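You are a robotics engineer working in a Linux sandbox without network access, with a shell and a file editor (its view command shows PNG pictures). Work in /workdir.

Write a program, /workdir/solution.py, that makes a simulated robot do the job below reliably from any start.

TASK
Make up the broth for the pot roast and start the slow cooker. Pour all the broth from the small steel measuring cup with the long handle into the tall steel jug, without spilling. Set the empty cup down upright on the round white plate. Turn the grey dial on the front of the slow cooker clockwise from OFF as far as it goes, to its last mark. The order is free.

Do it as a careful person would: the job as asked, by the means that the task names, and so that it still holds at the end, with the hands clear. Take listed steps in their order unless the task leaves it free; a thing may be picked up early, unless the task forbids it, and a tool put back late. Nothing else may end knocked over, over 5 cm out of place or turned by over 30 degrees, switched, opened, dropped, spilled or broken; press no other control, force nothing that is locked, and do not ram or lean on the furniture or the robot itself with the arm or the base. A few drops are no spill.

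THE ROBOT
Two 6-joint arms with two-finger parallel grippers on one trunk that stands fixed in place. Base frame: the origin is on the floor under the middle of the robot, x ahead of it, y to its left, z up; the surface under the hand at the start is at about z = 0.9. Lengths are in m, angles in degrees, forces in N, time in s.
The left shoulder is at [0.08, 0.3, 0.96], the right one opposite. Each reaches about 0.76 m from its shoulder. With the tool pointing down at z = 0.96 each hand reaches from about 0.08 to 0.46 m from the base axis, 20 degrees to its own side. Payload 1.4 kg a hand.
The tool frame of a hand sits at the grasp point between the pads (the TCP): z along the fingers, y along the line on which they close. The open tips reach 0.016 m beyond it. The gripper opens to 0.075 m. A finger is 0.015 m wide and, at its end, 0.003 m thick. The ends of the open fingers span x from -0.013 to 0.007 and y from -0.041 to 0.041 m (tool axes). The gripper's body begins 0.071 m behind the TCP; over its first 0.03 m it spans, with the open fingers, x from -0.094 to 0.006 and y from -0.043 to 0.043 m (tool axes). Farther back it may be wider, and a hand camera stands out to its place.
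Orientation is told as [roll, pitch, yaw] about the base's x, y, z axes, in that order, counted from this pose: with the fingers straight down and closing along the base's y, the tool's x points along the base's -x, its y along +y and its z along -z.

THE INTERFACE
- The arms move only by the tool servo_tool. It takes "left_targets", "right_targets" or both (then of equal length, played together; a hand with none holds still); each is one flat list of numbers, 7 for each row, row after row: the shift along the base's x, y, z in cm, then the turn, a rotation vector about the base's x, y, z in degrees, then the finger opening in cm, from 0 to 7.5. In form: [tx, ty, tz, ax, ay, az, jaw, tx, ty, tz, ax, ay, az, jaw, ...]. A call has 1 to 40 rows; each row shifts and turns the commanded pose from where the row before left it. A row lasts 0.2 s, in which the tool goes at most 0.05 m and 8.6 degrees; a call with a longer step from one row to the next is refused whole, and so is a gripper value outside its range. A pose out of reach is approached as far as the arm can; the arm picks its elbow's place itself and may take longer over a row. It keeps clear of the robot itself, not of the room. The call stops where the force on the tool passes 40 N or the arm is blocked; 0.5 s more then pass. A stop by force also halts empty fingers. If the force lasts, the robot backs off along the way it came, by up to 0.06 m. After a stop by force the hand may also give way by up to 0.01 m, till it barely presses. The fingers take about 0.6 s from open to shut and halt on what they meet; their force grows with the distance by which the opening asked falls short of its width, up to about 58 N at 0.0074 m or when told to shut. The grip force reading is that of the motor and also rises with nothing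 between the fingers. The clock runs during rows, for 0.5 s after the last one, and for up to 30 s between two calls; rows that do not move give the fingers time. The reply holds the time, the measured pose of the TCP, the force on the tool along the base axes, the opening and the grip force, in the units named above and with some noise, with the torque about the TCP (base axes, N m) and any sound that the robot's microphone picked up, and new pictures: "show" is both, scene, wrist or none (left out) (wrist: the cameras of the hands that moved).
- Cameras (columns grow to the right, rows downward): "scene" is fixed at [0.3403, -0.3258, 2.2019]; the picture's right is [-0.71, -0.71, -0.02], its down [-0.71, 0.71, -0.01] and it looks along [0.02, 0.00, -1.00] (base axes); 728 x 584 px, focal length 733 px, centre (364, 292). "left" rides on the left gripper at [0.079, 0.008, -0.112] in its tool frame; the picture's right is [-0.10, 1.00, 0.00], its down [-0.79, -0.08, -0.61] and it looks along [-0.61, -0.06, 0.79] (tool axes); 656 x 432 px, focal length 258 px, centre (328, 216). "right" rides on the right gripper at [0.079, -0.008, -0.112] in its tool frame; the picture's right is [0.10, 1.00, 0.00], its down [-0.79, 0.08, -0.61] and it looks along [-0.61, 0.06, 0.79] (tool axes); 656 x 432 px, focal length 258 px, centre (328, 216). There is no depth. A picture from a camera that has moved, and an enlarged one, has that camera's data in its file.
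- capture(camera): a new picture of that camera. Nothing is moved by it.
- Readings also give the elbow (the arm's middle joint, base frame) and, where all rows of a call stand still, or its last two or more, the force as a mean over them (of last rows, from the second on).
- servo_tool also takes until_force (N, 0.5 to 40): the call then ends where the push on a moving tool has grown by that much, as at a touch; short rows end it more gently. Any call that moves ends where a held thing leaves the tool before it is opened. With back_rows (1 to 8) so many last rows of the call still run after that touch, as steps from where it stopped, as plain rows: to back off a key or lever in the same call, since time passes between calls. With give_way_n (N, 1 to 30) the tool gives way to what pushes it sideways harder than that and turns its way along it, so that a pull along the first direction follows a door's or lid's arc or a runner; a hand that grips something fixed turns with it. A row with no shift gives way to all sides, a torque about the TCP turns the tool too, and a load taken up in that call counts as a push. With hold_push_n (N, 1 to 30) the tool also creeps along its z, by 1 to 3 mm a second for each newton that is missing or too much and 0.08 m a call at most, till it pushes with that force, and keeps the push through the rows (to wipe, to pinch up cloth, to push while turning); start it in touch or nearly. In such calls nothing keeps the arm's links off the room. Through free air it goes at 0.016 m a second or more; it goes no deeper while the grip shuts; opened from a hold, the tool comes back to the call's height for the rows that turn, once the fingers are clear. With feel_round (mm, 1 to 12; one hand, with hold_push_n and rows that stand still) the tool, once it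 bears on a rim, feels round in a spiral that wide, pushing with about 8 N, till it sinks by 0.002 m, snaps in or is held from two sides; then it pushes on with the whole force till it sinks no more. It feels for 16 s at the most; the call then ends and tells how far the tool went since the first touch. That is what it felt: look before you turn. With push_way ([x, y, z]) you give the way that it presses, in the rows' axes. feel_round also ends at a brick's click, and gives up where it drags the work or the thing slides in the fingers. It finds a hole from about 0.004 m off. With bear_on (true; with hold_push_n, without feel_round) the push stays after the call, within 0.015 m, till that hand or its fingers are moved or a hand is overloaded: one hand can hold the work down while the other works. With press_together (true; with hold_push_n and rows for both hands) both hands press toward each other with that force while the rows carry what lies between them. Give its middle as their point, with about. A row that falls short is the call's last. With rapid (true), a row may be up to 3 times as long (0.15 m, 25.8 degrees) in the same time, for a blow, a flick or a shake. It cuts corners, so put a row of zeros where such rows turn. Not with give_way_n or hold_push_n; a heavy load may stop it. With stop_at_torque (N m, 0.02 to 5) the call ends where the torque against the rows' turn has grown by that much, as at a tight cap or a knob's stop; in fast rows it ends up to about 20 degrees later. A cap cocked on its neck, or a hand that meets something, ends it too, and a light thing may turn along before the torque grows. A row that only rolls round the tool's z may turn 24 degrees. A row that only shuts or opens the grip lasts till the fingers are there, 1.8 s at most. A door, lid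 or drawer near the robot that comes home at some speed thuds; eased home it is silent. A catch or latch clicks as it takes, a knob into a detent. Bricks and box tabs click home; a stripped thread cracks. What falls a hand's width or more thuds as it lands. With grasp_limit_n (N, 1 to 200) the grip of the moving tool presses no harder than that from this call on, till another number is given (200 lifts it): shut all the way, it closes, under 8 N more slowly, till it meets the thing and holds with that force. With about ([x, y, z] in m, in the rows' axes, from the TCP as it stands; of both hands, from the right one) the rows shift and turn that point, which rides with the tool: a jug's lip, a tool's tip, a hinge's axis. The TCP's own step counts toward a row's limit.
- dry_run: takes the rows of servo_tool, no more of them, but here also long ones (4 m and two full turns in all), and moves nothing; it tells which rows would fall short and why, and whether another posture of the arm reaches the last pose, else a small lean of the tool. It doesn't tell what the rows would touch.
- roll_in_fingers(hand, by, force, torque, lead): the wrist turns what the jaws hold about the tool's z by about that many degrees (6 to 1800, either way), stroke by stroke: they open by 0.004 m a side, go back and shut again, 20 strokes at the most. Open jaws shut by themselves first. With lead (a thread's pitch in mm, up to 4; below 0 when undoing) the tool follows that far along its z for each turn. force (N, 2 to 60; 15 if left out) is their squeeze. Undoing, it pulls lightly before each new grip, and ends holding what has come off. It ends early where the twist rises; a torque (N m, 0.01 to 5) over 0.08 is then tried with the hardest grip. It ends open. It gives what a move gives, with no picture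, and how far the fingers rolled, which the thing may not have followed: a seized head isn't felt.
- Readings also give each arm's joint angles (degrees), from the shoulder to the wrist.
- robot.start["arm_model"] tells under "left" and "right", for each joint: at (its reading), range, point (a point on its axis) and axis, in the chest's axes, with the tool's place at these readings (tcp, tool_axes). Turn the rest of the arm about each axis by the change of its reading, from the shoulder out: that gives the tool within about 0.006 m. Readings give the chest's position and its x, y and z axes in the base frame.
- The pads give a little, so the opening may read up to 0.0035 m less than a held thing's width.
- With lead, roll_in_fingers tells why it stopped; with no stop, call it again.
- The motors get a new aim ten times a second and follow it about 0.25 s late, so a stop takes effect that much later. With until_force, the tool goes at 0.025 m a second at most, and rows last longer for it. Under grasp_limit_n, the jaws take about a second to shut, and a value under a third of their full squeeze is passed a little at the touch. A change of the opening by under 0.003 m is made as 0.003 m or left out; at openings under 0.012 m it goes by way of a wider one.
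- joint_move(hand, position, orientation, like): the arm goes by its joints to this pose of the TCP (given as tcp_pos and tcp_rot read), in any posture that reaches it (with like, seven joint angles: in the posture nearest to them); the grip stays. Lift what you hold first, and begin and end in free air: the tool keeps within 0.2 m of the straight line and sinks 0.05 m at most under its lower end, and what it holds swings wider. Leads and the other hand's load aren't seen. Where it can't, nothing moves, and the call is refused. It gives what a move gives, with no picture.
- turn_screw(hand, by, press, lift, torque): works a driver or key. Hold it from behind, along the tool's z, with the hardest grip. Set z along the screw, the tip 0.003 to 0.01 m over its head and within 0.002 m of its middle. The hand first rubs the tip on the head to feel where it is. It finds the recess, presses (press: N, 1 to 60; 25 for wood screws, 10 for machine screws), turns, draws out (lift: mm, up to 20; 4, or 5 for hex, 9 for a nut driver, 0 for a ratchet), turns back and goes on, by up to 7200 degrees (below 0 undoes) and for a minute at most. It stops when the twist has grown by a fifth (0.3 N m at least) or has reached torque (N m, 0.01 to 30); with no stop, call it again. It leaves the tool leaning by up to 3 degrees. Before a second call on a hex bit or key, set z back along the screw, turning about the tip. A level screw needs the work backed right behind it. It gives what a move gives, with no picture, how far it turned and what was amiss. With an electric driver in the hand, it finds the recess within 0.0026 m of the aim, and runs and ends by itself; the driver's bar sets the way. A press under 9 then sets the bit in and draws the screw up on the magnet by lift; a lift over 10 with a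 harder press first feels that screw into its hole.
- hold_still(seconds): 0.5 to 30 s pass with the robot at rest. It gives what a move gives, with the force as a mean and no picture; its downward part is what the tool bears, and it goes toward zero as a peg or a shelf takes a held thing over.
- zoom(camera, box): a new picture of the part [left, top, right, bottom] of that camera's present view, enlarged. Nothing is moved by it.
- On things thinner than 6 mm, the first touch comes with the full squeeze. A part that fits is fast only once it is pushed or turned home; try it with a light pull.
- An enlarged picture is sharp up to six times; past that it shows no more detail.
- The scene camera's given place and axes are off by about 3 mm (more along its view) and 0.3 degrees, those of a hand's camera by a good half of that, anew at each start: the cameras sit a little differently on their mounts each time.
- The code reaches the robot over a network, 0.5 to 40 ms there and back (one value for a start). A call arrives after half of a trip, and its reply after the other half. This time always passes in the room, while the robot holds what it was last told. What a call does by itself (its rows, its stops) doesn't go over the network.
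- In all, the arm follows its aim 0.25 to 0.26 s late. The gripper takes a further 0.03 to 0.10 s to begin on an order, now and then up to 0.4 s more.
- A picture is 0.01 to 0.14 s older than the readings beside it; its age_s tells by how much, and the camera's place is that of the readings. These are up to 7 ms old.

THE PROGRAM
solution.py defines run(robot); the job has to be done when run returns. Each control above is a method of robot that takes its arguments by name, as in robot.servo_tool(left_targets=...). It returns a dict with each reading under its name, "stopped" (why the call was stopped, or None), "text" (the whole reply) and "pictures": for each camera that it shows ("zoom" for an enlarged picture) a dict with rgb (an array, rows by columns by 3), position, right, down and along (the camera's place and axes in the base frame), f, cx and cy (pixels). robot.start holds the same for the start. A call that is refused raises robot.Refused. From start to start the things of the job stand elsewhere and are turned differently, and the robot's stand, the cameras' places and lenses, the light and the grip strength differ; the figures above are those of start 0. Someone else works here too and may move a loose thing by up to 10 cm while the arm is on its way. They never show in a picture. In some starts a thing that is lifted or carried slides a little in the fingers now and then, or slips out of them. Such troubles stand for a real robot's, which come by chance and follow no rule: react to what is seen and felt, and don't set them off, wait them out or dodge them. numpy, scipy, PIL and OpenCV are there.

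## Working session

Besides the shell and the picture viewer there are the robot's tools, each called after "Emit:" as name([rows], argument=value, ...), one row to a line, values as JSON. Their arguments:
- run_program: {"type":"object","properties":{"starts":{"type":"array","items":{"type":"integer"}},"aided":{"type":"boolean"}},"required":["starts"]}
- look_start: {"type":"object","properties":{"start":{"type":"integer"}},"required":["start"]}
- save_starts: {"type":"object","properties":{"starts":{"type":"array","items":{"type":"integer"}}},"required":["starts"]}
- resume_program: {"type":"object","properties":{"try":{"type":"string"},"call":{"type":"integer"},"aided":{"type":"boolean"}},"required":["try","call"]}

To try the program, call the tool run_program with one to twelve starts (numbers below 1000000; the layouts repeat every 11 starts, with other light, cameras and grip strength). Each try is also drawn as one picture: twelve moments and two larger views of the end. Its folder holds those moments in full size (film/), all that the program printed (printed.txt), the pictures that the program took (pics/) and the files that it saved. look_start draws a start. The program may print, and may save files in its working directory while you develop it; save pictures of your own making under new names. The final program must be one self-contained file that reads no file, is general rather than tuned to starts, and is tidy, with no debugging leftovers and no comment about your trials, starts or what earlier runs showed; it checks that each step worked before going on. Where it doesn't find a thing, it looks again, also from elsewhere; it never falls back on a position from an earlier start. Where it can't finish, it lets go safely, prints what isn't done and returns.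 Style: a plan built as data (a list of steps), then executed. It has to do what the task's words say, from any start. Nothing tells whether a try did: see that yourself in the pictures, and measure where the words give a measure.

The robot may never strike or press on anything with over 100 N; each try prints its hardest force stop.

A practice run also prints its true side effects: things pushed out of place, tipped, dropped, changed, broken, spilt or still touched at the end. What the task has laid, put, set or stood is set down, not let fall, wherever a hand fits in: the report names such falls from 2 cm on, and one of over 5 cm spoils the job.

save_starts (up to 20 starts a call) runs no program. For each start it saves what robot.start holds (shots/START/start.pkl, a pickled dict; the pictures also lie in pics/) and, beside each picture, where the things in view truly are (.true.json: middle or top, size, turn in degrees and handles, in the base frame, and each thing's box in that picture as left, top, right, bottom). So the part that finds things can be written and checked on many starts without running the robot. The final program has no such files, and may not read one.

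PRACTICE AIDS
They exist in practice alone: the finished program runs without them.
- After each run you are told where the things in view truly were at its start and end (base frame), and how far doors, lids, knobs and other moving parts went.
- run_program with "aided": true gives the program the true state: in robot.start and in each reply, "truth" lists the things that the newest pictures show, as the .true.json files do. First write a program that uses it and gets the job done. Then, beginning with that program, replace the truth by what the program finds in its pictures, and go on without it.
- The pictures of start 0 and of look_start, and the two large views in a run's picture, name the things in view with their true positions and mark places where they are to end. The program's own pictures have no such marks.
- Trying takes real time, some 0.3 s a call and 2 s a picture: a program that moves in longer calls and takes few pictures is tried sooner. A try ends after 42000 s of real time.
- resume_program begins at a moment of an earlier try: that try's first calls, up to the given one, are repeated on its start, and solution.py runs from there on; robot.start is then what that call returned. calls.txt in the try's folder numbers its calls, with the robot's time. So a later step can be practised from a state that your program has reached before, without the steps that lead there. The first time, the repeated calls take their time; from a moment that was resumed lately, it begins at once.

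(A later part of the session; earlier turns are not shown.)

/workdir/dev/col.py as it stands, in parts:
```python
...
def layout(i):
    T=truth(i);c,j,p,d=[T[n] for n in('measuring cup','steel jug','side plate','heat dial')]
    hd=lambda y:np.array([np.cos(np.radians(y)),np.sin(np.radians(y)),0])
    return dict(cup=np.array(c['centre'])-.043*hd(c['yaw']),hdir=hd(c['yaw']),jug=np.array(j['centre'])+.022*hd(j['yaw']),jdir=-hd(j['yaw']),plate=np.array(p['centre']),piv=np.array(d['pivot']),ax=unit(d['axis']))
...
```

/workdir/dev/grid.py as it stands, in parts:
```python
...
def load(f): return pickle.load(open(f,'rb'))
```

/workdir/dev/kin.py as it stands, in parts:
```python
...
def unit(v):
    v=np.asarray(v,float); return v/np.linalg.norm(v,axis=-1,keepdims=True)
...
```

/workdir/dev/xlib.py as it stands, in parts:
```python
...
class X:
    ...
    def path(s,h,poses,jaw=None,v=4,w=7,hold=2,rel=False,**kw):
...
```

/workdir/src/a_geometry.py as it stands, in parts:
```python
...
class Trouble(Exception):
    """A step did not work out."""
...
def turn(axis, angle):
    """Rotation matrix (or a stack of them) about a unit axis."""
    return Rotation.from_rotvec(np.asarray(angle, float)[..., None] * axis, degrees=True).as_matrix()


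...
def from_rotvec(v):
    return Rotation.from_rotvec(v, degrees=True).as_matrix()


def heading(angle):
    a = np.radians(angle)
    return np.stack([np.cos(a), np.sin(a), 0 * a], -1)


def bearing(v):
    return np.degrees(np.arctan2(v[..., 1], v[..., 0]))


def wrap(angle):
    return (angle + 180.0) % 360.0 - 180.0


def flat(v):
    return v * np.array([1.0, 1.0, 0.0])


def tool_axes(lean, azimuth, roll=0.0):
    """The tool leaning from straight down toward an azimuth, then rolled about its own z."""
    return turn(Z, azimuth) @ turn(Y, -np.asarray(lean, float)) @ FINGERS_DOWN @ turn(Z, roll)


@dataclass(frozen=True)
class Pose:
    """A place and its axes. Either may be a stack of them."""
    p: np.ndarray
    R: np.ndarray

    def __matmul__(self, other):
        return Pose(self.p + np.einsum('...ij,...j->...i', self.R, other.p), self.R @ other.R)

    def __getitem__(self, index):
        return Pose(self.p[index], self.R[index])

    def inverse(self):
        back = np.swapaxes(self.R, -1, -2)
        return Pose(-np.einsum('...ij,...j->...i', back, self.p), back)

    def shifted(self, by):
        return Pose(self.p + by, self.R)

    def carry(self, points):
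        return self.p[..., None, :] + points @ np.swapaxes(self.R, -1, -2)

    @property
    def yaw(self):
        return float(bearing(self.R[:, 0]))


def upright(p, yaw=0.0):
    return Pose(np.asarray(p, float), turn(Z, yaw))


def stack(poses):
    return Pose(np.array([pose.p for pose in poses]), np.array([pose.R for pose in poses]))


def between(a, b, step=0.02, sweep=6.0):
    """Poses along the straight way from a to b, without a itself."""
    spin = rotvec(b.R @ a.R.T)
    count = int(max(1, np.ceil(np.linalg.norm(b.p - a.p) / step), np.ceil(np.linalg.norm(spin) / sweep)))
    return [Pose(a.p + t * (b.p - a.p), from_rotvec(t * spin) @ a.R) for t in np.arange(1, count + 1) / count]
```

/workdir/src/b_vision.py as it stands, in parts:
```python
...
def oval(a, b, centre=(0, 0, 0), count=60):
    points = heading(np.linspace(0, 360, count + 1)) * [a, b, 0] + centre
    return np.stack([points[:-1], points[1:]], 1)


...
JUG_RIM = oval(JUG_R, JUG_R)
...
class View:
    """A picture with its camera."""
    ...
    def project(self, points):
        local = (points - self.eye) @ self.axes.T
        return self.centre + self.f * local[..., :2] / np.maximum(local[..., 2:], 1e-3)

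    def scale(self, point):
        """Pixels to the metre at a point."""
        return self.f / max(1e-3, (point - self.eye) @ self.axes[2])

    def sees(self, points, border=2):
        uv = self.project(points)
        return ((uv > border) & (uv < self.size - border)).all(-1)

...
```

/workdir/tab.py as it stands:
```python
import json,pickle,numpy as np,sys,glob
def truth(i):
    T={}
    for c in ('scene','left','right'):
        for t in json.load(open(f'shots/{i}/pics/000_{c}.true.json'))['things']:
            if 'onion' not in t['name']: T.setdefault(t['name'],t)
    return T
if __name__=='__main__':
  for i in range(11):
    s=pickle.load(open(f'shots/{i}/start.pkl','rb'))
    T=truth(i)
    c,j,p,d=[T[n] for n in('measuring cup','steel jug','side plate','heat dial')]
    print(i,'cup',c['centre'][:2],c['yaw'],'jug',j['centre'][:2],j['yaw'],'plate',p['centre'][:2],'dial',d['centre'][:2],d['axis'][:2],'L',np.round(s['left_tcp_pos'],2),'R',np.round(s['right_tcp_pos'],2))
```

```bash
cd /workdir; cat > src/c_model.py <<'EOF'

# ---------------------------------------------------------------------------- the arms and what is in their way
# Bodies are sets of balls, N x 4: middle and radius.

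SIDES = {'left': 1, 'right': -1}
SWIVEL = {side: np.array([0.06, 0.3 * sign, 0.96]) for side, sign in SIDES.items()}
SHOULDER, UPPER_ARM, FOREARM, WRIST, HAND, HAND_OFFSET = 0.02, 0.264, 0.2522, 0.074, 0.1663, 0.044
FOREARM_BEND = 13.8
JOINT_LOW = np.array([-140.0, -88.0, 0.0, -88.0, -88.0, -118.0])
JOINT_HIGH = np.array([140.0, 118.0, 175.0, 88.0, 88.0, 118.0])
TIP, WIDE_OPEN = 0.016, 0.075
RISK_SCALE, TOO_RISKY = 0.008, 0.9


def balls(points, radius):
    return np.column_stack([points, np.full(len(points), radius)])


def can_balls(radius, height):
    return np.concatenate([balls(oval(radius - 0.003, radius - 0.003, (0, 0, -down), 14)[:, 0], 0.004)
                           for down in (0.004, height / 2, height - 0.004)])


CUP_BALLS = np.concatenate([can_balls(CUP_R, CUP_H), balls(np.linspace(0.06 * X, 0.12 * X, 4), 0.008)])
JUG_BALLS = np.concatenate([can_balls(JUG_R, JUG_H), balls([(0.09, 0, -down) for down in (0.025, 0.055, 0.085)], 0.009)])


def hand_balls(jaw):
    parts = []
    for z, back in ((0.013, -0.014), (0.002, -0.02), (-0.01, -0.027), (-0.025, -0.037), (-0.04, -0.051), (-0.06, -0.076)):
        half = 0.0015 + 0.11 * (TIP - z)
        for side in (-1, 1):
            y = side * (jaw / 2 + half)
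            parts.append(balls(np.linspace((back + half, y, z), (0.007 - half, y, z), 2 + int(-back / 0.03)), half))
    width = max(0.043, jaw / 2 + 0.022) - 0.013
    parts.append(balls([(x, y, -0.086) for x in (-0.081, -0.044, -0.006) for y in (-width, 0, width)], 0.016))
    parts.append(balls([(-0.044, 0, z) for z in (-0.125, -0.16, -0.2)], 0.033))
    parts.append(balls([(x, 0, -0.124) for x in (0.01, 0.035, 0.06)], 0.009))
    parts.append(balls([(0.089, 0, -0.124)], 0.018))
    return np.concatenate(parts)


def posture(side, tool):
    """The joint angles for a tool pose, the reach that is left, and points along the arm."""
    x, z = tool.R[..., 0], tool.R[..., 2]
    wrist = tool.p - HAND * z - HAND_OFFSET * x
    out = unit(flat(wrist - SWIVEL[side]))

    def outward(v):
        return (v * out).sum(-1)

    def link(pitch):
        return out * np.sin(pitch)[..., None] + Z * np.cos(pitch)[..., None]

    pitch = np.arctan2(outward(z), z[..., 2]) % (2 * np.pi)
    shoulder, forearm_end = SWIVEL[side] + SHOULDER * out, wrist - WRIST * link(pitch)
    span = forearm_end - shoulder
    length = np.linalg.norm(span, axis=-1)
    bend = np.arccos(np.clip((length ** 2 - UPPER_ARM ** 2 - FOREARM ** 2) / (2 * UPPER_ARM * FOREARM), -1, 1))
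    lift = np.arctan2(outward(span), span[..., 2]) - np.arctan2(FOREARM * np.sin(bend),
                                                                UPPER_ARM + FOREARM * np.cos(bend))
    unrolled = link(pitch + np.pi / 2)
    angles = np.degrees(np.stack([
        np.arctan2(out[..., 1], out[..., 0]), lift, bend, pitch - lift - bend,
        np.arcsin(np.clip((z * np.cross(Z, out)).sum(-1), -1, 1)),
        np.arctan2((x * np.cross(z, unrolled)).sum(-1), (x * unrolled).sum(-1))], -1))
    elbow = shoulder + UPPER_ARM * link(lift)
    limbs = np.stack([forearm_end + share * (elbow - forearm_end) for share in (0, 0.25, 0.5, 0.75, 1)], -2)
    return angles + FOREARM_BEND * np.array([0, 0, 1, -1, 0, 0]), UPPER_ARM + FOREARM - length, limbs


def to_box(points, low, high):
    beyond = np.maximum(np.array(low) - points, points - np.array(high))
    return np.linalg.norm(np.maximum(beyond, 0), axis=-1) + np.minimum(beyond.max(-1), 0)


def to_round(points, inner, outer):
    """The distance to an upright ring wall with its top at the origin."""
    radius, up = np.hypot(points[..., 0], points[..., 1]), points[..., 2]
    out = np.maximum(inner - radius, radius - outer)
    return np.hypot(np.maximum(out, 0), np.maximum(up, 0)) + np.minimum(np.maximum(out, up), 0)


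def to_back(points):
    """The cooker, and beside it the back of the counter with its dishes and the board."""
    return np.minimum(to_box(points, (0, -2, -1), (2, 2, CROCK_TOP + 0.01 - DIAL_Z)),
                      to_box(points, (-0.07, 0.2, -1), (2, 2, COUNTER + 0.02 - DIAL_Z)))


SHAPES = {
    'cooker': to_back,
    'dial': lambda p: to_box(p, (-RIB_TOP, -DIAL_R, -DIAL_R), (0, DIAL_R, DIAL_R)),
    'jug': lambda p: np.minimum(to_round(p, JUG_R - 0.002, JUG_R),
                                to_box(p, (JUG_R, -0.007, -0.1), (0.098, 0.007, -0.008))),
    'cup': lambda p: np.minimum(to_round(p, -1, CUP_R), to_box(p, (0, -0.01, -0.003), (HANDLE_END, 0.01, 0))),
    'plate': lambda p: to_round(p, 0.6 * PLATE_R, PLATE_R),
}


def without(scene, *names):
    """A scene is a dict of poses by name."""
    return {name: pose for name, pose in scene.items() if name not in names}


def danger(margin):
    return np.exp(-np.maximum(margin, -0.05) / RISK_SCALE)


def exposure(scene, middles, radii):
    """How near balls come to the counter and the things on it: 1 at a touch, less with room."""
    total = danger((middles[..., 2] - COUNTER - radii).min(-1))
    for name, pose in scene.items():
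        total = total + danger((SHAPES[name](pose.inverse().carry(middles)) - radii).min(-1))
    return total


def body_risk(scene, body, pose):
    return exposure(scene, pose.carry(body[:, :3]), body[:, 3])


def arm_risk(scene, side, tool, jaw, load=np.zeros((0, 4))):
    """The same for an arm with its load, together with how near it comes to the ends of its reach."""
    angles, slack, limbs = posture(side, tool)
    spare = np.minimum(angles - JOINT_LOW, JOINT_HIGH - angles).min(-1)
    body = np.concatenate([hand_balls(jaw), load])
    middles = np.concatenate([tool.carry(body[:, :3]), limbs], -2)
    radii = np.concatenate([body[:, 3], np.full(limbs.shape[-2], 0.045)])
    return danger(slack - 0.003) + danger(0.002 * (spare - 2)) + exposure(scene, middles, radii)
EOF
cat > src/d_planning.py <<'EOF'

# ---------------------------------------------------------------------------- choosing how to do things
# The planners try many ways at once and keep the one with the least risk.

CUP_JAW, JUG_JAW, DIAL_JAW = 0.055, 0.045, 0.036
HOVER, JUG_LIFT = 0.06, 0.018
DIAL_OVERTURN, FULL_TILT = 12.0, 112.0
CUP_GRIPS = [Pose(np.array([out, 0, -0.007]), tool_axes(lean, 180.0))
             for lean in (35, 43, 50, 55, 58) for out in (0.078, 0.089, 0.1)]


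@dataclass(frozen=True)
class Option:
    """A way to do something: with which arm, the tool's pose on the thing, and the thing's poses."""
    cost: float
    side: str
    grip: Pose
    path: Pose = None


def cheapest(options):
    return min(options, key=lambda option: option.cost)


def feasible(option, what):
    if option.cost > TOO_RISKY:
        raise Trouble(f'there is no safe way to {what}')
    return option


def grid(*axes):
    """Every combination of the values, as columns that broadcast against a path."""
    return [values.reshape(-1, 1).astype(float) for values in np.meshgrid(*axes, indexing='ij')]


def facing(side, point):
    return float(bearing(point - SWIVEL[side]))


def raised(pose, by):
    return pose.shifted(np.asarray(by)[..., None] * Z)


def plan_route(scene, side, start, goal, jaw, load=np.zeros((0, 4))):
    """Corners of a way that goes up, across above everything, and down again."""
    def corner(pose, height, inward):
        back = unit(flat(pose.p - SWIVEL[side]))
        return pose.shifted(max(0.0, height - pose.p[2]) * Z - inward * back)

    routes = []
    for height, first, last in itertools.product((1.1, 1.14, 1.19), (0, 0.05, 0.1, 0.16), (0, 0.05, 0.1, 0.16)):
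        corners = [start, corner(start, height, first), corner(goal, height, last), goal]
        way = stack([pose for a, b in zip(corners, corners[1:]) for pose in between(a, b, 0.025, 12.0)])
        risks = arm_risk(scene, side, way, jaw, load)
        routes.append((risks.max() + risks.mean() + 0.2 * (first + last + height), risks.max(), corners[1:]))
    _, risk, corners = min(routes, key=lambda route: route[0])
    if risk > max(TOO_RISKY, 1.5 * float(arm_risk(scene, side, start, jaw, load))):
        raise Trouble(f'the {side} arm has no free way')
    return corners


def plan_park(scene, view, side, rank=0):
    """A pose of rest that hides little from the scene camera; a higher rank gives another one."""
    swings = np.array([60.0, 90.0, 30.0, 115.0, 5.0])
    azimuths = SIDES[side] * swings
    tools = Pose(SWIVEL[side] + 0.22 * heading(azimuths) + 0.17 * Z, tool_axes(20.0, azimuths))
    body = view.project(np.concatenate([tools.carry(hand_balls(WIDE_OPEN)[:, :3]), posture(side, tools)[2]], -2))
    cost = 0.001 * np.abs(swings - 60) + arm_risk(scene, side, tools, WIDE_OPEN)
    for pose in scene.values():
        apart = np.linalg.norm(body - view.project(pose.p), axis=-1).min(-1) / view.scale(pose.p)
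        cost = cost + np.maximum(0.22 - apart, 0) * 5
    return tools[np.argsort(cost)[rank]]


def on_dial(cooker, angles):
    return cooker @ Pose(np.zeros(3), turn(X, angles))


def plan_dial(scene):
    """The fingers take the dial's rib with the hand tilted toward the pointer, which keeps the camera
    off the counter."""
    angles = np.r_[DIAL_OFF, np.linspace(DIAL_OFF, DIAL_LAST + DIAL_OVERTURN, 12), DIAL_LAST]
    dials = on_dial(scene['cooker'], angles)
    dials.p[[0, -1]] -= HOVER * scene['cooker'].R[:, 0]
    options = []
    for side, tilt in itertools.product(SIDES, (17, 20, 23, 26)):
        axes = tool_axes(90.0 - tilt, 0.0)
        grip = Pose(-0.012 * X - axes @ (-0.003, 0, TIP), axes)
        options.append(Option(arm_risk(without(scene, 'dial'), side, dials @ grip, DIAL_JAW).max(), side, grip, dials))
    return cheapest(options)


def plan_jug_move(scene, place):
    """The jug is pinched by its rim and moved to a place without turning it."""
    jug, rest = scene['jug'], without(scene, 'jug')
    ends = Pose(np.array([jug.p, jug.p, place, place]), np.array([jug.R] * 4))
    outward = -scene['cooker'].R[:, 0]
    ways = [upright(np.concatenate([np.linspace(jug.p, jug.p + away * outward, 3),
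                                    np.linspace(jug.p + away * outward, place + away * outward, 10),
                                    np.linspace(place + away * outward, place, 3)]), np.full(16, jug.yaw))
            for away in (0.0, 0.02, 0.04)]
    risks = [body_risk(rest, JUG_BALLS, raised(way, 0.04)).max() + 0.05 * count for count, way in enumerate(ways)]
    way = ways[int(np.argmin(risks))]
    options = []
    for side in SIDES:
        swing, lean, flank = grid(np.arange(-40, 41, 10), (35, 42, 48, 54, 60), (-90, 90))
        azimuth = facing(side, (jug.p + place) / 2) + swing - jug.yaw
        grips = Pose(JUG_R * heading(azimuth + flank) + 0.00015 * lean[..., None] * heading(azimuth) - 0.012 * Z,
                     tool_axes(lean, azimuth))
        taking = arm_risk({**rest, 'jug': ends}, side, raised(ends, [0, HOVER, 0, HOVER]) @ grips, JUG_JAW).max(-1)
        carrying = arm_risk(rest, side, raised(way[::3], JUG_LIFT) @ grips, 0.005).max(-1)
        cost = np.maximum(taking, carrying) + 0.002 * np.abs(swing[:, 0])
        options.append(Option(cost.min() + min(risks), side, grips[cost.argmin(), 0], way))
    return cheapest(options)


def plan_room(scene, view):
    """A bare place for the jug beside the way to the dial, or None if it is not in the way."""
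    dial = plan_dial(without(scene, 'jug'))

    def hindrance(jug):
        tools = dial.path @ dial.grip
        return (arm_risk({'jug': jug}, dial.side, tools, DIAL_JAW) - arm_risk({}, dial.side, tools, DIAL_JAW)).max()

    jug = scene['jug']
    if hindrance(jug) < danger(0.02):
        return None
    spots = [scene['cooker'].carry(np.array([[-out, left, jug.p[2] - DIAL_Z]]))[0]
             for out in (0.13, 0.165, 0.2) for left in np.arange(-0.33, 0.34, 0.03)]
    spots = [spot for spot in spots if hindrance(Pose(spot, jug.R)) < danger(0.035)]
    costs = [np.linalg.norm(spot - jug.p) + 0.1 * (not view.sees(Pose(spot, jug.R).carry(JUG_RIM[:, 0])).all())
             + 0.2 * clutter(view, spot) for spot in spots]
    moves = [(cost, plan_jug_move(scene, spot)) for cost, spot in sorted(zip(costs, spots), key=lambda item: item[0])[:8]]
    return feasible(min(moves, key=lambda move: move[0] + 0.5 * move[1].cost)[1], 'move the jug').path.p[-1]


def pouring(jug, yaw, swing, sense, tilt):
    """The cup's poses while it tips over about its handle.

    Some broth runs down the wall and drips off the bottom edge, so lip and bottom edge are both
    kept over the jug's mouth.
    """
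    yaw = yaw + swing * tilt / FULL_TILT
    axes = turn(Z, yaw) @ turn(X, sense * tilt)
    ahead = 0.5 * CUP_H * np.sin(np.radians(tilt)) - 0.011
    above = 0.02 + CUP_H * np.maximum(np.cos(np.radians(tilt)), 0)
    lip = jug.p + (sense * ahead)[..., None] * heading(yaw - 90) + above[..., None] * Z
    return Pose(lip + (sense * CUP_R)[..., None] * axes[..., 1], axes)


def plan_pour(scene, side, grip):
    swing, veer, sense = grid(np.arange(-48, 49, 12), (-30, -15, 0, 15, 30), (-1, 1))
    yaw = facing(side, scene['jug'].p) + 180 + swing
    cups = pouring(scene['jug'], yaw, veer, sense, np.linspace(0, FULL_TILT, 7))
    cost = arm_risk(without(scene, 'cup'), side, cups @ grip, 0.018).max(-1)
    cost = cost + 0.001 * np.abs(swing[:, 0]) + 0.002 * np.abs(veer[:, 0])
    best = cost.argmin()
    return Option(cost[best], side, grip,
                  pouring(scene['jug'], yaw[best], veer[best], sense[best], np.linspace(0, FULL_TILT, 57)))


def grasp_risk(scene, side, grip, cups):
    """The risk of coming down to the handle of cups that stand at these poses, or of leaving it."""
    rest = without(scene, 'cup')
    return np.maximum(arm_risk(rest, side, cups @ grip, CUP_JAW), arm_risk(rest, side, raised(cups, HOVER) @ grip, CUP_JAW))


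def plan_serve(scene, side, grip):
    swing = np.arange(-50.0, 51.0, 10.0)
    place = scene['plate'].p + (PLATE_FLOOR + CUP_H - PLATE_H) * Z
    cups = upright(place + 0 * heading(swing), facing(side, place) + 180 + swing)
    cost = grasp_risk(scene, side, grip, cups) + 0.001 * np.abs(swing)
    return Option(cost.min(), side, grip, cups[cost.argmin()])


def plan_fetch(scene, full):
    """The arm and grip for the cup. The path is the pose in which the cup has to stand for that."""
    cup = scene['cup']
    swings = np.arange(-180.0, 180.0, 10.0)
    cups = upright(cup.p + 0 * heading(swings), cup.yaw + swings)
    options = []
    for side, grip in itertools.product(SIDES, CUP_GRIPS):
        risks = grasp_risk(scene, side, grip, cups)
        if risks.min() > TOO_RISKY:
            continue
        serve = plan_serve(scene, side, grip).cost
        later = plan_pour(scene, side, grip).cost + min(serve, 0.6) if full else serve
        around = ndimage.maximum_filter1d(risks, 3, mode='wrap') + body_risk(without(scene, 'cup'), CUP_BALLS[-4:], cups)
        costs = np.where(swings == 0, risks, around + 0.35 + 0.001 * np.abs(swings))
        extra = later + 5 * (grip.p[0] - CUP_GRIPS[0].p[0])
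        if later < TOO_RISKY + 0.6 * full:
            options.append(Option(costs.min() + extra, side, grip, cups[costs.argmin()]))
    if not options:
        raise Trouble('neither arm can take the cup where it has to go')
    return cheapest(options)


def plan_stroke(scene, target):
    """A push with the shut fingertips that swings the cup's handle toward a yaw. The path is the tool's."""
    cup, rest = scene['cup'], without(scene, 'cup')
    options = []
    for side, sense in itertools.product(SIDES, (-1, 1)):
        left = sense * (target - cup.yaw) % 360
        swept = upright(cup.p, cup.yaw + sense * np.linspace(0, left, 20))
        stroke = left / np.ceil(left / 100)
        angles = cup.yaw + sense * np.linspace(-32, stroke - 14, 9)
        swing, lean, roll, out = grid((-30, -15, 0, 15, 30), (25, 38, 48, 56, 62), (-90, -45, 0, 45, 90), (0.085, 0.1))
        axes = tool_axes(lean + 0 * angles, facing(side, cup.p) + swing, roll)
        touch = -0.006 * X + (TIP - 0.022 / np.cos(np.radians(lean)))[..., None] * Z
        tools = Pose(cup.p + out[..., None] * heading(angles), axes) @ Pose(-touch, np.eye(3))
        ahead = {**rest, 'cup': upright(cup.p, angles + sense * 32)}
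        cost = np.maximum(arm_risk(ahead, side, tools, 0.0).max(-1),
                          arm_risk(scene, side, raised(tools[:, [0, -1]], HOVER), 0.0).max(-1))
        cost = cost + 0.001 * np.abs(swing[:, 0]) + 0.001 * lean[:, 0] + 4 * (0.1 - out[:, 0])
        extra = body_risk(rest, CUP_BALLS[-4:], swept).max() + 0.002 * max(left - 180, 0)
        options.append(Option(cost.min() + extra, side, None, tools[cost.argmin()]))
    return feasible(cheapest(options), "swing the cup's handle")


def plan_rest(scene, side, grip, full):
    """A place on the counter for the held cup from which an arm can take it on."""
    rest = without(scene, 'cup')
    out, left, swing = (column[:, 0] for column in grid((0.15, 0.19, 0.23), np.arange(-0.3, 0.61, 0.04), np.arange(-60, 61, 15)))
    places = scene['cooker'].carry(np.column_stack([-out, left, 0 * out + COUNTER + CUP_H - DIAL_Z]))
    cups = upright(places, bearing(places - SWIVEL[side]) + 180 + swing)
    onward = [grasp_risk(rest, other, its_grip, cups) + (plan_pour if full else plan_serve)(scene, other, its_grip).cost
              for other, its_grip in itertools.product(SIDES, CUP_GRIPS[1::3])]
    crowding = exposure(rest, raised(cups, 0.04).carry(CUP_BALLS[:, :3]), CUP_BALLS[:, 3])
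    crowding = crowding + danger(np.linalg.norm(flat(places - scene['plate'].p), axis=-1) - PLATE_R - CUP_R - 0.01)
    own = grasp_risk(rest, side, grip, cups) + crowding
    best = np.argmin(3 * own + np.minimum(np.min(onward, 0), 2))
    return feasible(Option(own[best], side, grip, cups[best]), 'set the cup down')
EOF
cat >> src/b_vision.py <<'EOF'


def clutter(view, place):
    """The share of the counter round a place that stands out from the rest of it."""
    rings = np.concatenate([oval(r, r)[:, 0] for r in np.linspace(0.01, 0.08, 8)])
    points = flat(place) + COUNTER * Z + rings
    colours = np.sqrt(view.colours(points[view.sees(points)]) / 255)
    return float((np.abs(colours - np.median(colours, 0)).max(-1) > 0.15).mean()) if len(colours) else 0.0
EOF
cat > dev/p1.py <<'EOF'
import sys,time,pickle;sys.path.insert(0,'/workdir/dev')
from col import layout
import kin
for f in('a_geometry','b_vision','c_model','d_planning'): exec(open(f'/workdir/src/{f}.py').read())
np.set_printoptions(suppress=True,precision=3,linewidth=160)
def scene_of(i):
    L=layout(i);ck=upright(L['piv'],bearing(L['ax']))
    return dict(cooker=ck,dial=ck,jug=upright([*L['jug'][:2],1.027],bearing(L['jdir'])),cup=upright([*L['cup'][:2],.951],bearing(L['hdir'])),plate=upright([*L['plate'][:2],.92]))
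def lean_of(R): return round(float(np.degrees(np.arccos(-R[2,2]))))
def show(i,S,view):
    t=time.time();out=[]
    try:
        spot=plan_room(S,view);S2=dict(S)
        if spot is not None:
            m=plan_jug_move(S,spot);loc=S['cooker'].inverse().carry(spot[None])[0]
            out.append(f"jug->{loc[:2].round(2)} {m.side[0]} c{m.cost:.2f} lean{lean_of(m.grip.R)}");S2['jug']=Pose(spot,S['jug'].R)
        d=plan_dial(S2);out.append(f"dial {d.side[0]} c{d.cost:.2f} l{lean_of(d.grip.R)}")
    except Trouble as e: out.append('!!'+str(e))
    try:
      for full in(True,False):
        for k in range(5):
            f=plan_fetch(S,full)
            if abs(wrap(f.path.yaw-S['cup'].yaw))<1: break
            s=plan_stroke(S,f.path.yaw);a=bearing(s.path.p-S['cup'].p)
            sense=np.sign(wrap(a[4]-a[3]));left=sense*(f.path.yaw-S['cup'].yaw)%360;new=S['cup'].yaw+sense*left/np.ceil(left/100)
            out.append(f"swing {S['cup'].yaw:.0f}->{wrap(new):.0f}({f.path.yaw:.0f}) {s.side[0]} c{s.cost:.2f} l{lean_of(s.path.R[0])}");S={**S,'cup':upright(S['cup'].p,new)}
        out.append(f"fetch {f.side[0]} c{f.cost:.2f} l{lean_of(f.grip.R)} g{f.grip.p[0]}")
        rest=without(S,'cup');load=np.column_stack([f.grip.inverse().carry(CUP_BALLS[:,:3]),CUP_BALLS[:,3]])
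        at=raised(S['cup'],.035)@f.grip
        if full:
            p=plan_pour(S,f.side,f.grip);out.append(f"pour c{p.cost:.2f} yaw{wrap(p.path[0].yaw-180-facing(f.side,S['jug'].p)):.0f} q6 {posture(f.side,p.path@f.grip)[0][[0,-1],5].round()}")
            plan_route(rest,f.side,at,p.path[0]@f.grip,.018,load);at=p.path[0]@f.grip
        v=plan_serve(S,f.side,f.grip);out.append(f"serve c{min(v.cost,9):.2f}")
        if v.cost<.6 or not full:
            plan_route(rest,f.side,at,raised(v.path,.04)@f.grip,.018,load);break
        r=plan_rest(S,f.side,f.grip,False);out.append(f"rest {r.path.p[:2].round(2)} {r.path.yaw:.0f} c{r.cost:.2f}");S={**S,'cup':r.path}
    except Trouble as e: out.append('!!'+str(e))
    print(i,' | '.join(out),f'{time.time()-t:.1f}s')
if __name__=='__main__':
  for i in range(11):
    show(i,scene_of(i),View(pickle.load(open(f'/workdir/shots/{i}/start.pkl','rb'))['pictures']['scene']))
EOF
python3 dev/p1.py
```

```text
Traceback (most recent call last):
  File "/workdir/dev/p1.py", line 41, in <module>
    show(i,scene_of(i),View(pickle.load(open(f'/workdir/shots/{i}/start.pkl','rb'))['pictures']['scene']))
    ~~~~^^^^^^^^^^^^^^^^^^^^^^^^^^^^^^^^^^^^^^^^^^^^^^^^^^^^^^^^^^^^^^^^^^^^^^^^^^^^^^^^^^^^^^^^^^^^^^^^^^
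  File "/workdir/dev/p1.py", line 13, in show
    spot=plan_room(S,view);S2=dict(S)
  File "<string>", line 119, in plan_room
  File "<string>", line 84, in plan_dial
ValueError: operands could not be broadcast together with shapes (2,) (3,) (2,) 
```

```bash
cd /workdir; python3 - <<'EOF'
import re
s=open('src/a_geometry.py').read()
s=s.replace('''    return Rotation.from_rotvec(np.asarray(angle, float)[..., None] * axis, degrees=True).as_matrix()
''','''    a = np.radians(angle)[..., None, None]
    cross = np.cross(np.eye(3), axis)
    return np.eye(3) + np.sin(a) * cross + (1 - np.cos(a)) * (cross @ cross)
''')
s=s.replace('''@dataclass(frozen=True)
class Pose:
    """A place and its axes. Either may be a stack of them."""
    p: np.ndarray
    R: np.ndarray
''','''class Pose:
    """A place and its axes, or a stack of them."""

    def __init__(self, p, R=np.eye(3)):
        shape = np.broadcast_shapes(np.shape(p)[:-1], np.shape(R)[:-2])
        self.p, self.R = np.broadcast_to(p, (*shape, 3)), np.broadcast_to(R, (*shape, 3, 3))
''')
s=s.replace('''    return Pose(np.asarray(p, float), turn(Z, yaw))''','''    return Pose(p, turn(Z, yaw))''')
s=s.replace("turn(Y, -np.asarray(lean, float))","turn(-Y, lean)")
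open('src/a_geometry.py','w').write(s)
s=open('src/d_planning.py').read()
s=s.replace('''    dials = on_dial(scene['cooker'], angles)
    dials.p[[0, -1]] -= HOVER * scene['cooker'].R[:, 0]
''','''    away = np.r_[HOVER, np.zeros(12), HOVER]
    dials = on_dial(scene['cooker'], angles) @ Pose(-away[:, None] * X)
''')
s=s.replace("Pose(np.array([jug.p, jug.p, place, place]), np.array([jug.R] * 4))","Pose(np.array([jug.p, jug.p, place, place]), jug.R)")
s=s.replace('''    ways = [upright(np.concatenate([np.linspace(jug.p, jug.p + away * outward, 3),
                                    np.linspace(jug.p + away * outward, place + away * outward, 10),
                                    np.linspace(place + away * outward, place, 3)]), np.full(16, jug.yaw))
''','''    ways = [Pose(np.concatenate([np.linspace(jug.p, jug.p + away * outward, 3),
                                 np.linspace(jug.p + away * outward, place + away * outward, 10),
                                 np.linspace(place + away * outward, place, 3)]), jug.R)
''')
s=s.replace("place + 0 * heading(swing)","place").replace("cup.p + 0 * heading(swings)","cup.p").replace("lean + 0 * angles","lean").replace("Pose(-touch, np.eye(3))","Pose(-touch)")
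open('src/d_planning.py','w').write(s)
EOF
python3 -c "
exec(open('src/a_geometry.py').read())
print(np.allclose(turn(unit(np.array([1.,2,3])),40),from_rotvec(40*unit(np.array([1.,2,3])))))"
python3 dev/p1.py
```

```text
True
0 jug->[-0.13 -0.24] r c0.36 lean42 | dial r c0.35 l64 | swing -95->-155(-155) r c0.28 l25 | fetch r c0.54 l55 g0.078 | pour c0.34 yaw48 q6 [ -66. -102.] | serve c0.15 1.7s
1 jug->[-0.2  -0.27] r c0.28 lean54 | dial r c0.35 l64 | fetch r c0.65 l55 g0.078 | pour c0.45 yaw-36 q6 [ 49. 100.] | serve c0.15 1.2s
2 jug->[-0.13 -0.24] r c0.26 lean48 | dial r c0.35 l64 | fetch r c0.44 l55 g0.078 | pour c0.24 yaw-36 q6 [ 42. 108.] | serve c0.15 1.2s
3 !!there is no safe way to move the jug | !!there is no safe way to swing the cup's handle 1.2s
4 !!there is no safe way to move the jug | !!there is no safe way to swing the cup's handle 1.2s
5 !!there is no safe way to move the jug | !!there is no safe way to swing the cup's handle 1.3s
6 !!there is no safe way to move the jug | fetch l c0.33 l50 g0.078 | pour c0.16 yaw12 q6 [ -15. -106.] | serve c0.15 1.2s
7 jug->[-0.13 -0.21] r c0.32 lean60 | dial r c0.78 l73 | swing -3->-58(-113) l c0.50 l48 | swing -58->-118(-118) l c0.61 l48 | fetch r c0.80 l55 g0.078 | pour c0.15 yaw-12 q6 [ 14. 106.] | serve c9.00 | rest [0.56 0.01] -178 c0.06 | fetch l c0.17 l50 g0.078 | serve c0.15 3.5s
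8 jug->[-0.13 -0.21] r c0.29 lean60 | dial r c0.78 l73 | !!there is no safe way to swing the cup's handle 1.2sTraceback (most recent call last):
  File "/workdir/dev/p1.py", line 41, in <module>
    show(i,scene_of(i),View(pickle.load(open(f'/workdir/shots/{i}/start.pkl','rb'))['pictures']['scene']))
    ~~~~^^^^^^^^^^^^^^^^^^^^^^^^^^^^^^^^^^^^^^^^^^^^^^^^^^^^^^^^^^^^^^^^^^^^^^^^^^^^^^^^^^^^^^^^^^^^^^^^^^
  File "/workdir/dev/p1.py", line 13, in show
    spot=plan_room(S,view);S2=dict(S)
  File "<string>", line 132, in plan_room
  File "<string>", line 296, in clutter
  File "<string>", line 95, in colours
  File "<string>", line 56, in pick
cv2.error: OpenCV(4.12.0) /io/opencv/modules/imgproc/src/imgwarp.cpp:1703: error: (-215:Assertion failed) !_map1.empty() in function 'remap'
```

```bash
cd /workdir; python3 - <<'EOF'
s=open('src/b_vision.py').read()
s=s.replace('''    colours = np.sqrt(view.colours(points[view.sees(points)]) / 255)
''','''    colours = np.sqrt(view.colours(points)[view.sees(points)] / 255)
''')
open('src/b_vision.py','w').write(s)
EOF
cat > dev/p2.py <<'EOF'
from p1 import *
def terms(scene,side,tool,jaw):
    angles,slack,limbs=posture(side,tool);body=hand_balls(jaw)
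    mid=np.concatenate([tool.carry(body[:,:3]),limbs],-2);rad=np.r_[body[:,3],[.045]*5]
    d={'slack':slack.min(),'joint':np.minimum(angles-JOINT_LOW,JOINT_HIGH-angles).min()/1000,'counter':(mid[...,2]-.9-rad).min()}
    for n,p in scene.items(): d[n]=(SHAPES[n](p.inverse().carry(mid))-rad).min()
    return {k:int(v*1000) for k,v in d.items() if v<.04}
if __name__=='__main__':
  TOO_RISKY=99
  import p1;p1.TOO_RISKY=99
  for i in range(11):
    S=scene_of(i);v=View(pickle.load(open(f'/workdir/shots/{i}/start.pkl','rb'))['pictures']['scene'])
    d=plan_dial(without(S,'jug'));print(i,'dial',round(d.cost,2),lean_of(d.grip.R),terms(without(S,'dial','jug'),d.side,d.path@d.grip,DIAL_JAW))
    spot=plan_room(S,v)
    if spot is not None:
        m=plan_jug_move(S,spot);print('  jug',S['cooker'].inverse().carry(spot[None])[0],round(m.cost,2),lean_of(m.grip.R),terms(S,m.side,S['jug']@m.grip,JUG_JAW),terms(without(S,'jug'),m.side,raised(m.path,.06)@m.grip,JUG_JAW),body_risk(without(S,'jug'),JUG_BALLS,raised(m.path,.04)).max().round(2))
    f=plan_fetch(S,True);print('  fetch',f.side,round(f.cost,2),lean_of(f.grip.R),f.grip.p[0],round(S['cup'].yaw),round(f.path.yaw))
    if abs(wrap(f.path.yaw-S['cup'].yaw))>1:
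        s=plan_stroke(S,f.path.yaw);print('  stroke',s.side,round(s.cost,2),lean_of(s.path.R[0]),posture(s.side,s.path[0])[0].round(),terms(without(S,'cup'),s.side,s.path,0),terms(S,s.side,s.path[0],0),terms(S,s.side,raised(s.path[[0,-1]],.06),0))
EOF
python3 dev/p2.py
```

```text
0 dial 0.35 64 {'joint': 36, 'counter': 32, 'cooker': 8}
  jug [-0.13  -0.24   0.055] 0.36 42 {'jug': 11} {'slack': 22, 'joint': 29} 0.07
  fetch right 0.96 55 0.078 -95 -155
  stroke right 0.28 25 [-30.  30.  79.  49.  13.  62.] {'joint': 39, 'counter': 29, 'cooker': 24} {'joint': 39, 'counter': 29, 'cooker': 24, 'cup': 19} {'joint': 25, 'cooker': 38}
1 dial 0.35 64 {'joint': 39, 'counter': 32, 'cooker': 8}
  jug [-0.2   -0.27   0.055] 0.28 54 {'jug': 10} {'slack': 34} 0.01
  fetch right 0.65 55 0.078 163 163
2 dial 0.35 64 {'counter': 32, 'cooker': 8}
  jug [-0.13  -0.24   0.055] 0.26 48 {'jug': 11} {'slack': 31, 'joint': 37} 0.01
  fetch right 0.44 55 0.078 174 174
3 dial 0.78 73 {'slack': 16, 'counter': 6, 'cooker': 10}
  jug [-0.2    0.21   0.055] 1.29 60 {'jug': 10} {'slack': 20} 1.01
  fetch left 1.09 58 0.1 -92 -162
  stroke left 2.54 56 [-27.  65.  39.  20.   8.  85.] {'slack': 12, 'joint': 33, 'counter': 27, 'cooker': 7, 'jug': 25} {'slack': 12, 'joint': 33, 'counter': 27, 'cooker': 7, 'cup': 0} {'slack': -3, 'joint': 13}
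4 dial 0.57 70 {'slack': 18, 'counter': 15, 'cooker': 9}
  jug [-0.2    0.27   0.055] 4.63 60 {'slack': 36, 'jug': 10} {'slack': 6, 'joint': 32} 3.96
  fetch right 1.31 55 0.089 86 -164
  stroke left 1.97 56 [-16.  60.  44.  21.   5. -49.] {'slack': 17, 'counter': 21, 'cooker': 3} {'slack': 17, 'counter': 21, 'cooker': 3, 'cup': 2} {'slack': -1, 'joint': 13, 'cup': 36}
5 dial 0.57 70 {'slack': 18, 'counter': 15, 'cooker': 9}
  jug [-0.2    0.24   0.055] 4.25 60 {'jug': 10} {'slack': 19} 3.96
  fetch right 1.29 50 0.078 5 -145
  stroke right 2.23 56 [22. 47. 68. 10. -6. 49.] {'slack': 23, 'counter': 21, 'jug': -1} {'counter': 21, 'jug': -1, 'cup': 2} {'slack': 12, 'joint': 38, 'jug': 21, 'cup': 38}
6 dial 0.35 64 {'counter': 32, 'cooker': 8}
  jug [-0.2    0.33   0.055] 1.46 60 {'jug': 10} {'slack': 33} 1.08
  fetch left 0.33 50 0.078 175 175
7 dial 0.78 73 {'slack': 16, 'counter': 6, 'cooker': 10}
  jug [-0.13  -0.21   0.055] 0.32 60 {'jug': 10} {'slack': 16} 0.01
  fetch right 1.27 55 0.078 -3 -113
  stroke left 0.5 48 [-11.  46.  68.  19. -10. -81.] {'slack': 30, 'joint': 28, 'counter': 27, 'cooker': 38, 'plate': 36} {'joint': 36, 'counter': 27, 'cup': 25, 'plate': 36} {'slack': 16, 'joint': 28}
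8 dial 0.78 73 {'slack': 16, 'counter': 6, 'cooker': 10}
  jug [-0.13  -0.21   0.055] 0.29 60 {'jug': 10} {'slack': 23} 0.01
  fetch left 0.98 55 0.1 107 137
  stroke left 1.61 48 [-20.  58.  46.  28.  -5.  94.] {'slack': 19, 'joint': 23, 'counter': 27, 'cooker': 8} {'slack': 19, 'joint': 23, 'counter': 27, 'cooker': 8, 'cup': 2} {'slack': 0, 'joint': 13, 'cup': 36}
9 dial 0.54 70 {'slack': 21, 'counter': 15, 'cooker': 9}
  jug [-0.2   -0.24   0.055] 0.28 54 {'jug': 10} {'slack': 14} 0.01
  fetch right 0.36 55 0.078 -151 -151
10 dial 0.57 70 {'slack': 18, 'counter': 15, 'cooker': 9}
  jug [-0.2    0.24   0.055] 0.73 60 {'jug': 10} {'slack': 30} 0.45
  fetch right 0.9 55 0.089 -85 -155
  stroke right 12.98 62 [  19.   80.   14.   26.   20. -101.] {'slack': -2, 'joint': 13, 'counter': 26, 'cooker': 6, 'jug': -12} {'slack': -2, 'joint': 13, 'counter': 26, 'cooker': 6, 'jug': -1, 'cup': -16} {'slack': -16, 'joint': 13, 'cooker': 16, 'jug': 23, 'cup': 37}
```

```bash
cd /workdir; python3 - <<'EOF'
s=open('src/d_planning.py').read()
a=s.index('def plan_stroke');b=s.index('def plan_rest')
s=s[:a]+'''def finger_pusher(axes):
    """The tool's pose from the middle of the shut fingers where they cross the handle's level."""
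    ends = np.array([(x, y, TIP) for x in (0.007, -0.013) for y in (-0.003, 0.003)])
    runs = np.array([(x, y, -1.0) for x in (0.0, -0.53) for y in (-0.22, 0.22)])
    ends, runs = (Pose(np.zeros(3), axes).carry(points) for points in (ends, runs))
    level = ends[..., 2].min(-1, keepdims=True) + 0.016
    corners = ends + runs * (np.maximum(level - ends[..., 2], 0) / np.maximum(runs[..., 2], 0.2))[..., None]
    return Pose(-flat(corners.mean(-2)) - level * Z, axes)


def plan_stroke(scene, target):
    """A push with the shut fingertips that swings the cup's handle toward a yaw. The path is the tool's."""
    cup, rest = scene['cup'], without(scene, 'cup')
    options = []
    for side, sense in itertools.product(SIDES, (-1, 1)):
        left = sense * (target - cup.yaw) % 360
        swept = upright(cup.p, cup.yaw + sense * np.linspace(0, left, 20))
        stroke = left / np.ceil(left / 100)
        swing, lean, roll, out, lead = grid((-24, -12, 0, 12, 24), (30, 42, 52, 58, 63, 68), (-90, -60, -30, 0, 30, 60, 90),
                                            (0.085, 0.1), (19, 25, 32))
        angles = cup.yaw + sense * (np.linspace(0, 1, 5) * (stroke - 14 + lead) - lead)
        tools = Pose(cup.p + out[..., None] * heading(angles)) @ finger_pusher(
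            tool_axes(lean, facing(side, cup.p + 0.1 * heading(cup.yaw)) + swing, roll))
        ahead = {**rest, 'cup': upright(cup.p, angles + sense * np.where(np.arange(5), 40, lead))}
        cost = np.maximum(arm_risk(ahead, side, tools, 0.0).max(-1),
                          arm_risk(scene, side, withdrawn(tools[:, [0, -1]]), 0.0).max(-1))
        cost = cost + 0.001 * np.abs(swing[:, 0]) + 0.001 * lean[:, 0] + 4 * (0.1 - out[:, 0])
        extra = body_risk(rest, CUP_BALLS[-4:], swept).max() + 0.002 * max(left - 180, 0)
        b=cost.argmin();print('     ',side,sense,round(cost.min(),2),round(extra,2),swing[b],lean[b],roll[b],out[b],lead[b])
        options.append(Option(cost.min() + extra, side, None, tools[cost.argmin()]))
    return feasible(cheapest(options), "swing the cup's handle")


'''+s[b:]
s=s.replace('''def plan_route(''','''def withdrawn(tool):
    """A little up and back from where the tool is at work."""
    return tool.shifted(0.035 * Z - 0.04 * tool.R[..., 2])


def plan_route(''')
open('src/d_planning.py','w').write(s)
s=open('dev/p2.py').read()
s=s.replace("raised(s.path[[0,-1]],.06)","withdrawn(s.path[[0,-1]])")
s=s.replace("    d=plan_dial(","    if 0:d=plan_dial(").replace("spot=plan_room(S,v)","spot=None")
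open('dev/p2.py','w').write(s)
EOF
time python3 dev/p2.py
```

```text
  fetch right 0.96 55 0.078 -95 -155
      left -1 518.16 0.01 [0.] [30.] [30.] [0.1] [32.]
      left 1 518.16 0.3 [0.] [30.] [0.] [0.1] [25.]
      right -1 0.11 0.01 [0.] [30.] [0.] [0.1] [32.]
      right 1 0.09 0.3 [0.] [30.] [30.] [0.1] [32.]
  stroke right 0.12 30 [-22.  28.  78.  44.  -2.   4.] {'counter': 36, 'cooker': 26} {'counter': 36, 'cooker': 26, 'cup': 26} {'joint': 29}
  fetch right 0.65 55 0.078 163 163
  fetch right 0.44 55 0.078 174 174
  fetch left 1.09 58 0.1 -92 -162
      left -1 0.64 0.01 [-12.] [58.] [60.] [0.085] [32.]
      left 1 0.99 0.37 [12.] [63.] [-30.] [0.085] [25.]
      right -1 1.22 0.01 [-12.] [63.] [30.] [0.1] [25.]
      right 1 518.25 0.37 [0.] [42.] [0.] [0.1] [19.]
  stroke left 0.64 58 [-22.  56.  50.  17. -13.  69.] {'slack': 25, 'counter': 36, 'cooker': 22} {'slack': 25, 'counter': 36, 'cooker': 22, 'cup': 7} {'slack': 37}
  fetch right 1.31 55 0.089 86 -164
      left -1 0.82 2.98 [-24.] [63.] [60.] [0.085] [25.]
      left 1 0.44 0.01 [-24.] [52.] [60.] [0.1] [25.]
      right -1 35.05 2.98 [-24.] [68.] [60.] [0.085] [32.]
      right 1 7.13 0.01 [-12.] [68.] [60.] [0.085] [19.]
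  stroke left 0.45 52 [-14.  53.  51.  27. -20.  77.] {'slack': 26, 'counter': 36, 'cooker': 24} {'slack': 26, 'counter': 36, 'cooker': 24, 'cup': 11} {'slack': 29}
  fetch right 1.29 50 0.078 5 -145
      left -1 0.44 3.6 [0.] [58.] [-30.] [0.085] [25.]
      left 1 0.43 0.07 [0.] [58.] [-30.] [0.085] [32.]
      right -1 0.69 3.6 [-24.] [58.] [0.] [0.085] [25.]
      right 1 0.42 0.07 [0.] [58.] [-30.] [0.085] [25.]
  stroke right 0.49 58 [ 26.  43.  71.   8.   1. -30.] {'slack': 34, 'counter': 32, 'jug': 17} {'counter': 32, 'jug': 17, 'cup': 14} {'jug': 36}
  fetch left 0.33 50 0.078 175 175
  fetch right 1.27 55 0.078 -3 -113
      left -1 0.19 0.01 [0.] [52.] [-60.] [0.1] [25.]
      left 1 0.2 0.2 [0.] [52.] [-60.] [0.1] [32.]
      right -1 1.35 0.01 [12.] [63.] [-30.] [0.085] [32.]
      right 1 1.37 0.2 [0.] [63.] [30.] [0.085] [19.]
  stroke left 0.2 52 [-13.  43.  69.  16.  -6. -55.] {'slack': 38, 'counter': 36} {'counter': 36, 'cup': 18} {}
  fetch left 0.98 55 0.1 107 137
      left -1 0.8 1.84 [-12.] [68.] [60.] [0.085] [25.]
      left 1 0.28 0.0 [-12.] [52.] [60.] [0.1] [32.]
      right -1 94.24 1.84 [-24.] [68.] [60.] [0.085] [19.]
      right 1 3.15 0.0 [0.] [68.] [60.] [0.085] [19.]
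  stroke left 0.28 52 [-18.  54.  50.  25. -10.  68.] {'slack': 25, 'counter': 36, 'cooker': 23} {'slack': 25, 'counter': 36, 'cooker': 23, 'cup': 19} {'slack': 30}
  fetch right 0.36 55 0.078 -151 -151
  fetch right 0.9 55 0.089 -85 -155
      left -1 34.02 0.02 [12.] [68.] [-60.] [0.085] [19.]
      left 1 353.58 13.13 [-12.] [68.] [60.] [0.085] [32.]
      right -1 1.56 0.02 [-12.] [63.] [30.] [0.1] [19.]
      right 1 326.52 13.13 [-12.] [68.] [60.] [0.085] [19.]
  stroke right 1.58 63 [ 19.  62.  39.  16. -11.  36.] {'slack': 12, 'joint': 39, 'counter': 18, 'cooker': 25, 'jug': 5} {'slack': 12, 'joint': 39, 'counter': 18, 'cooker': 25, 'jug': 24, 'cup': 0} {'slack': 28, 'jug': 29, 'cup': 38}
real	0m13.697s
user	0m12.811s
sys	0m0.753s
```

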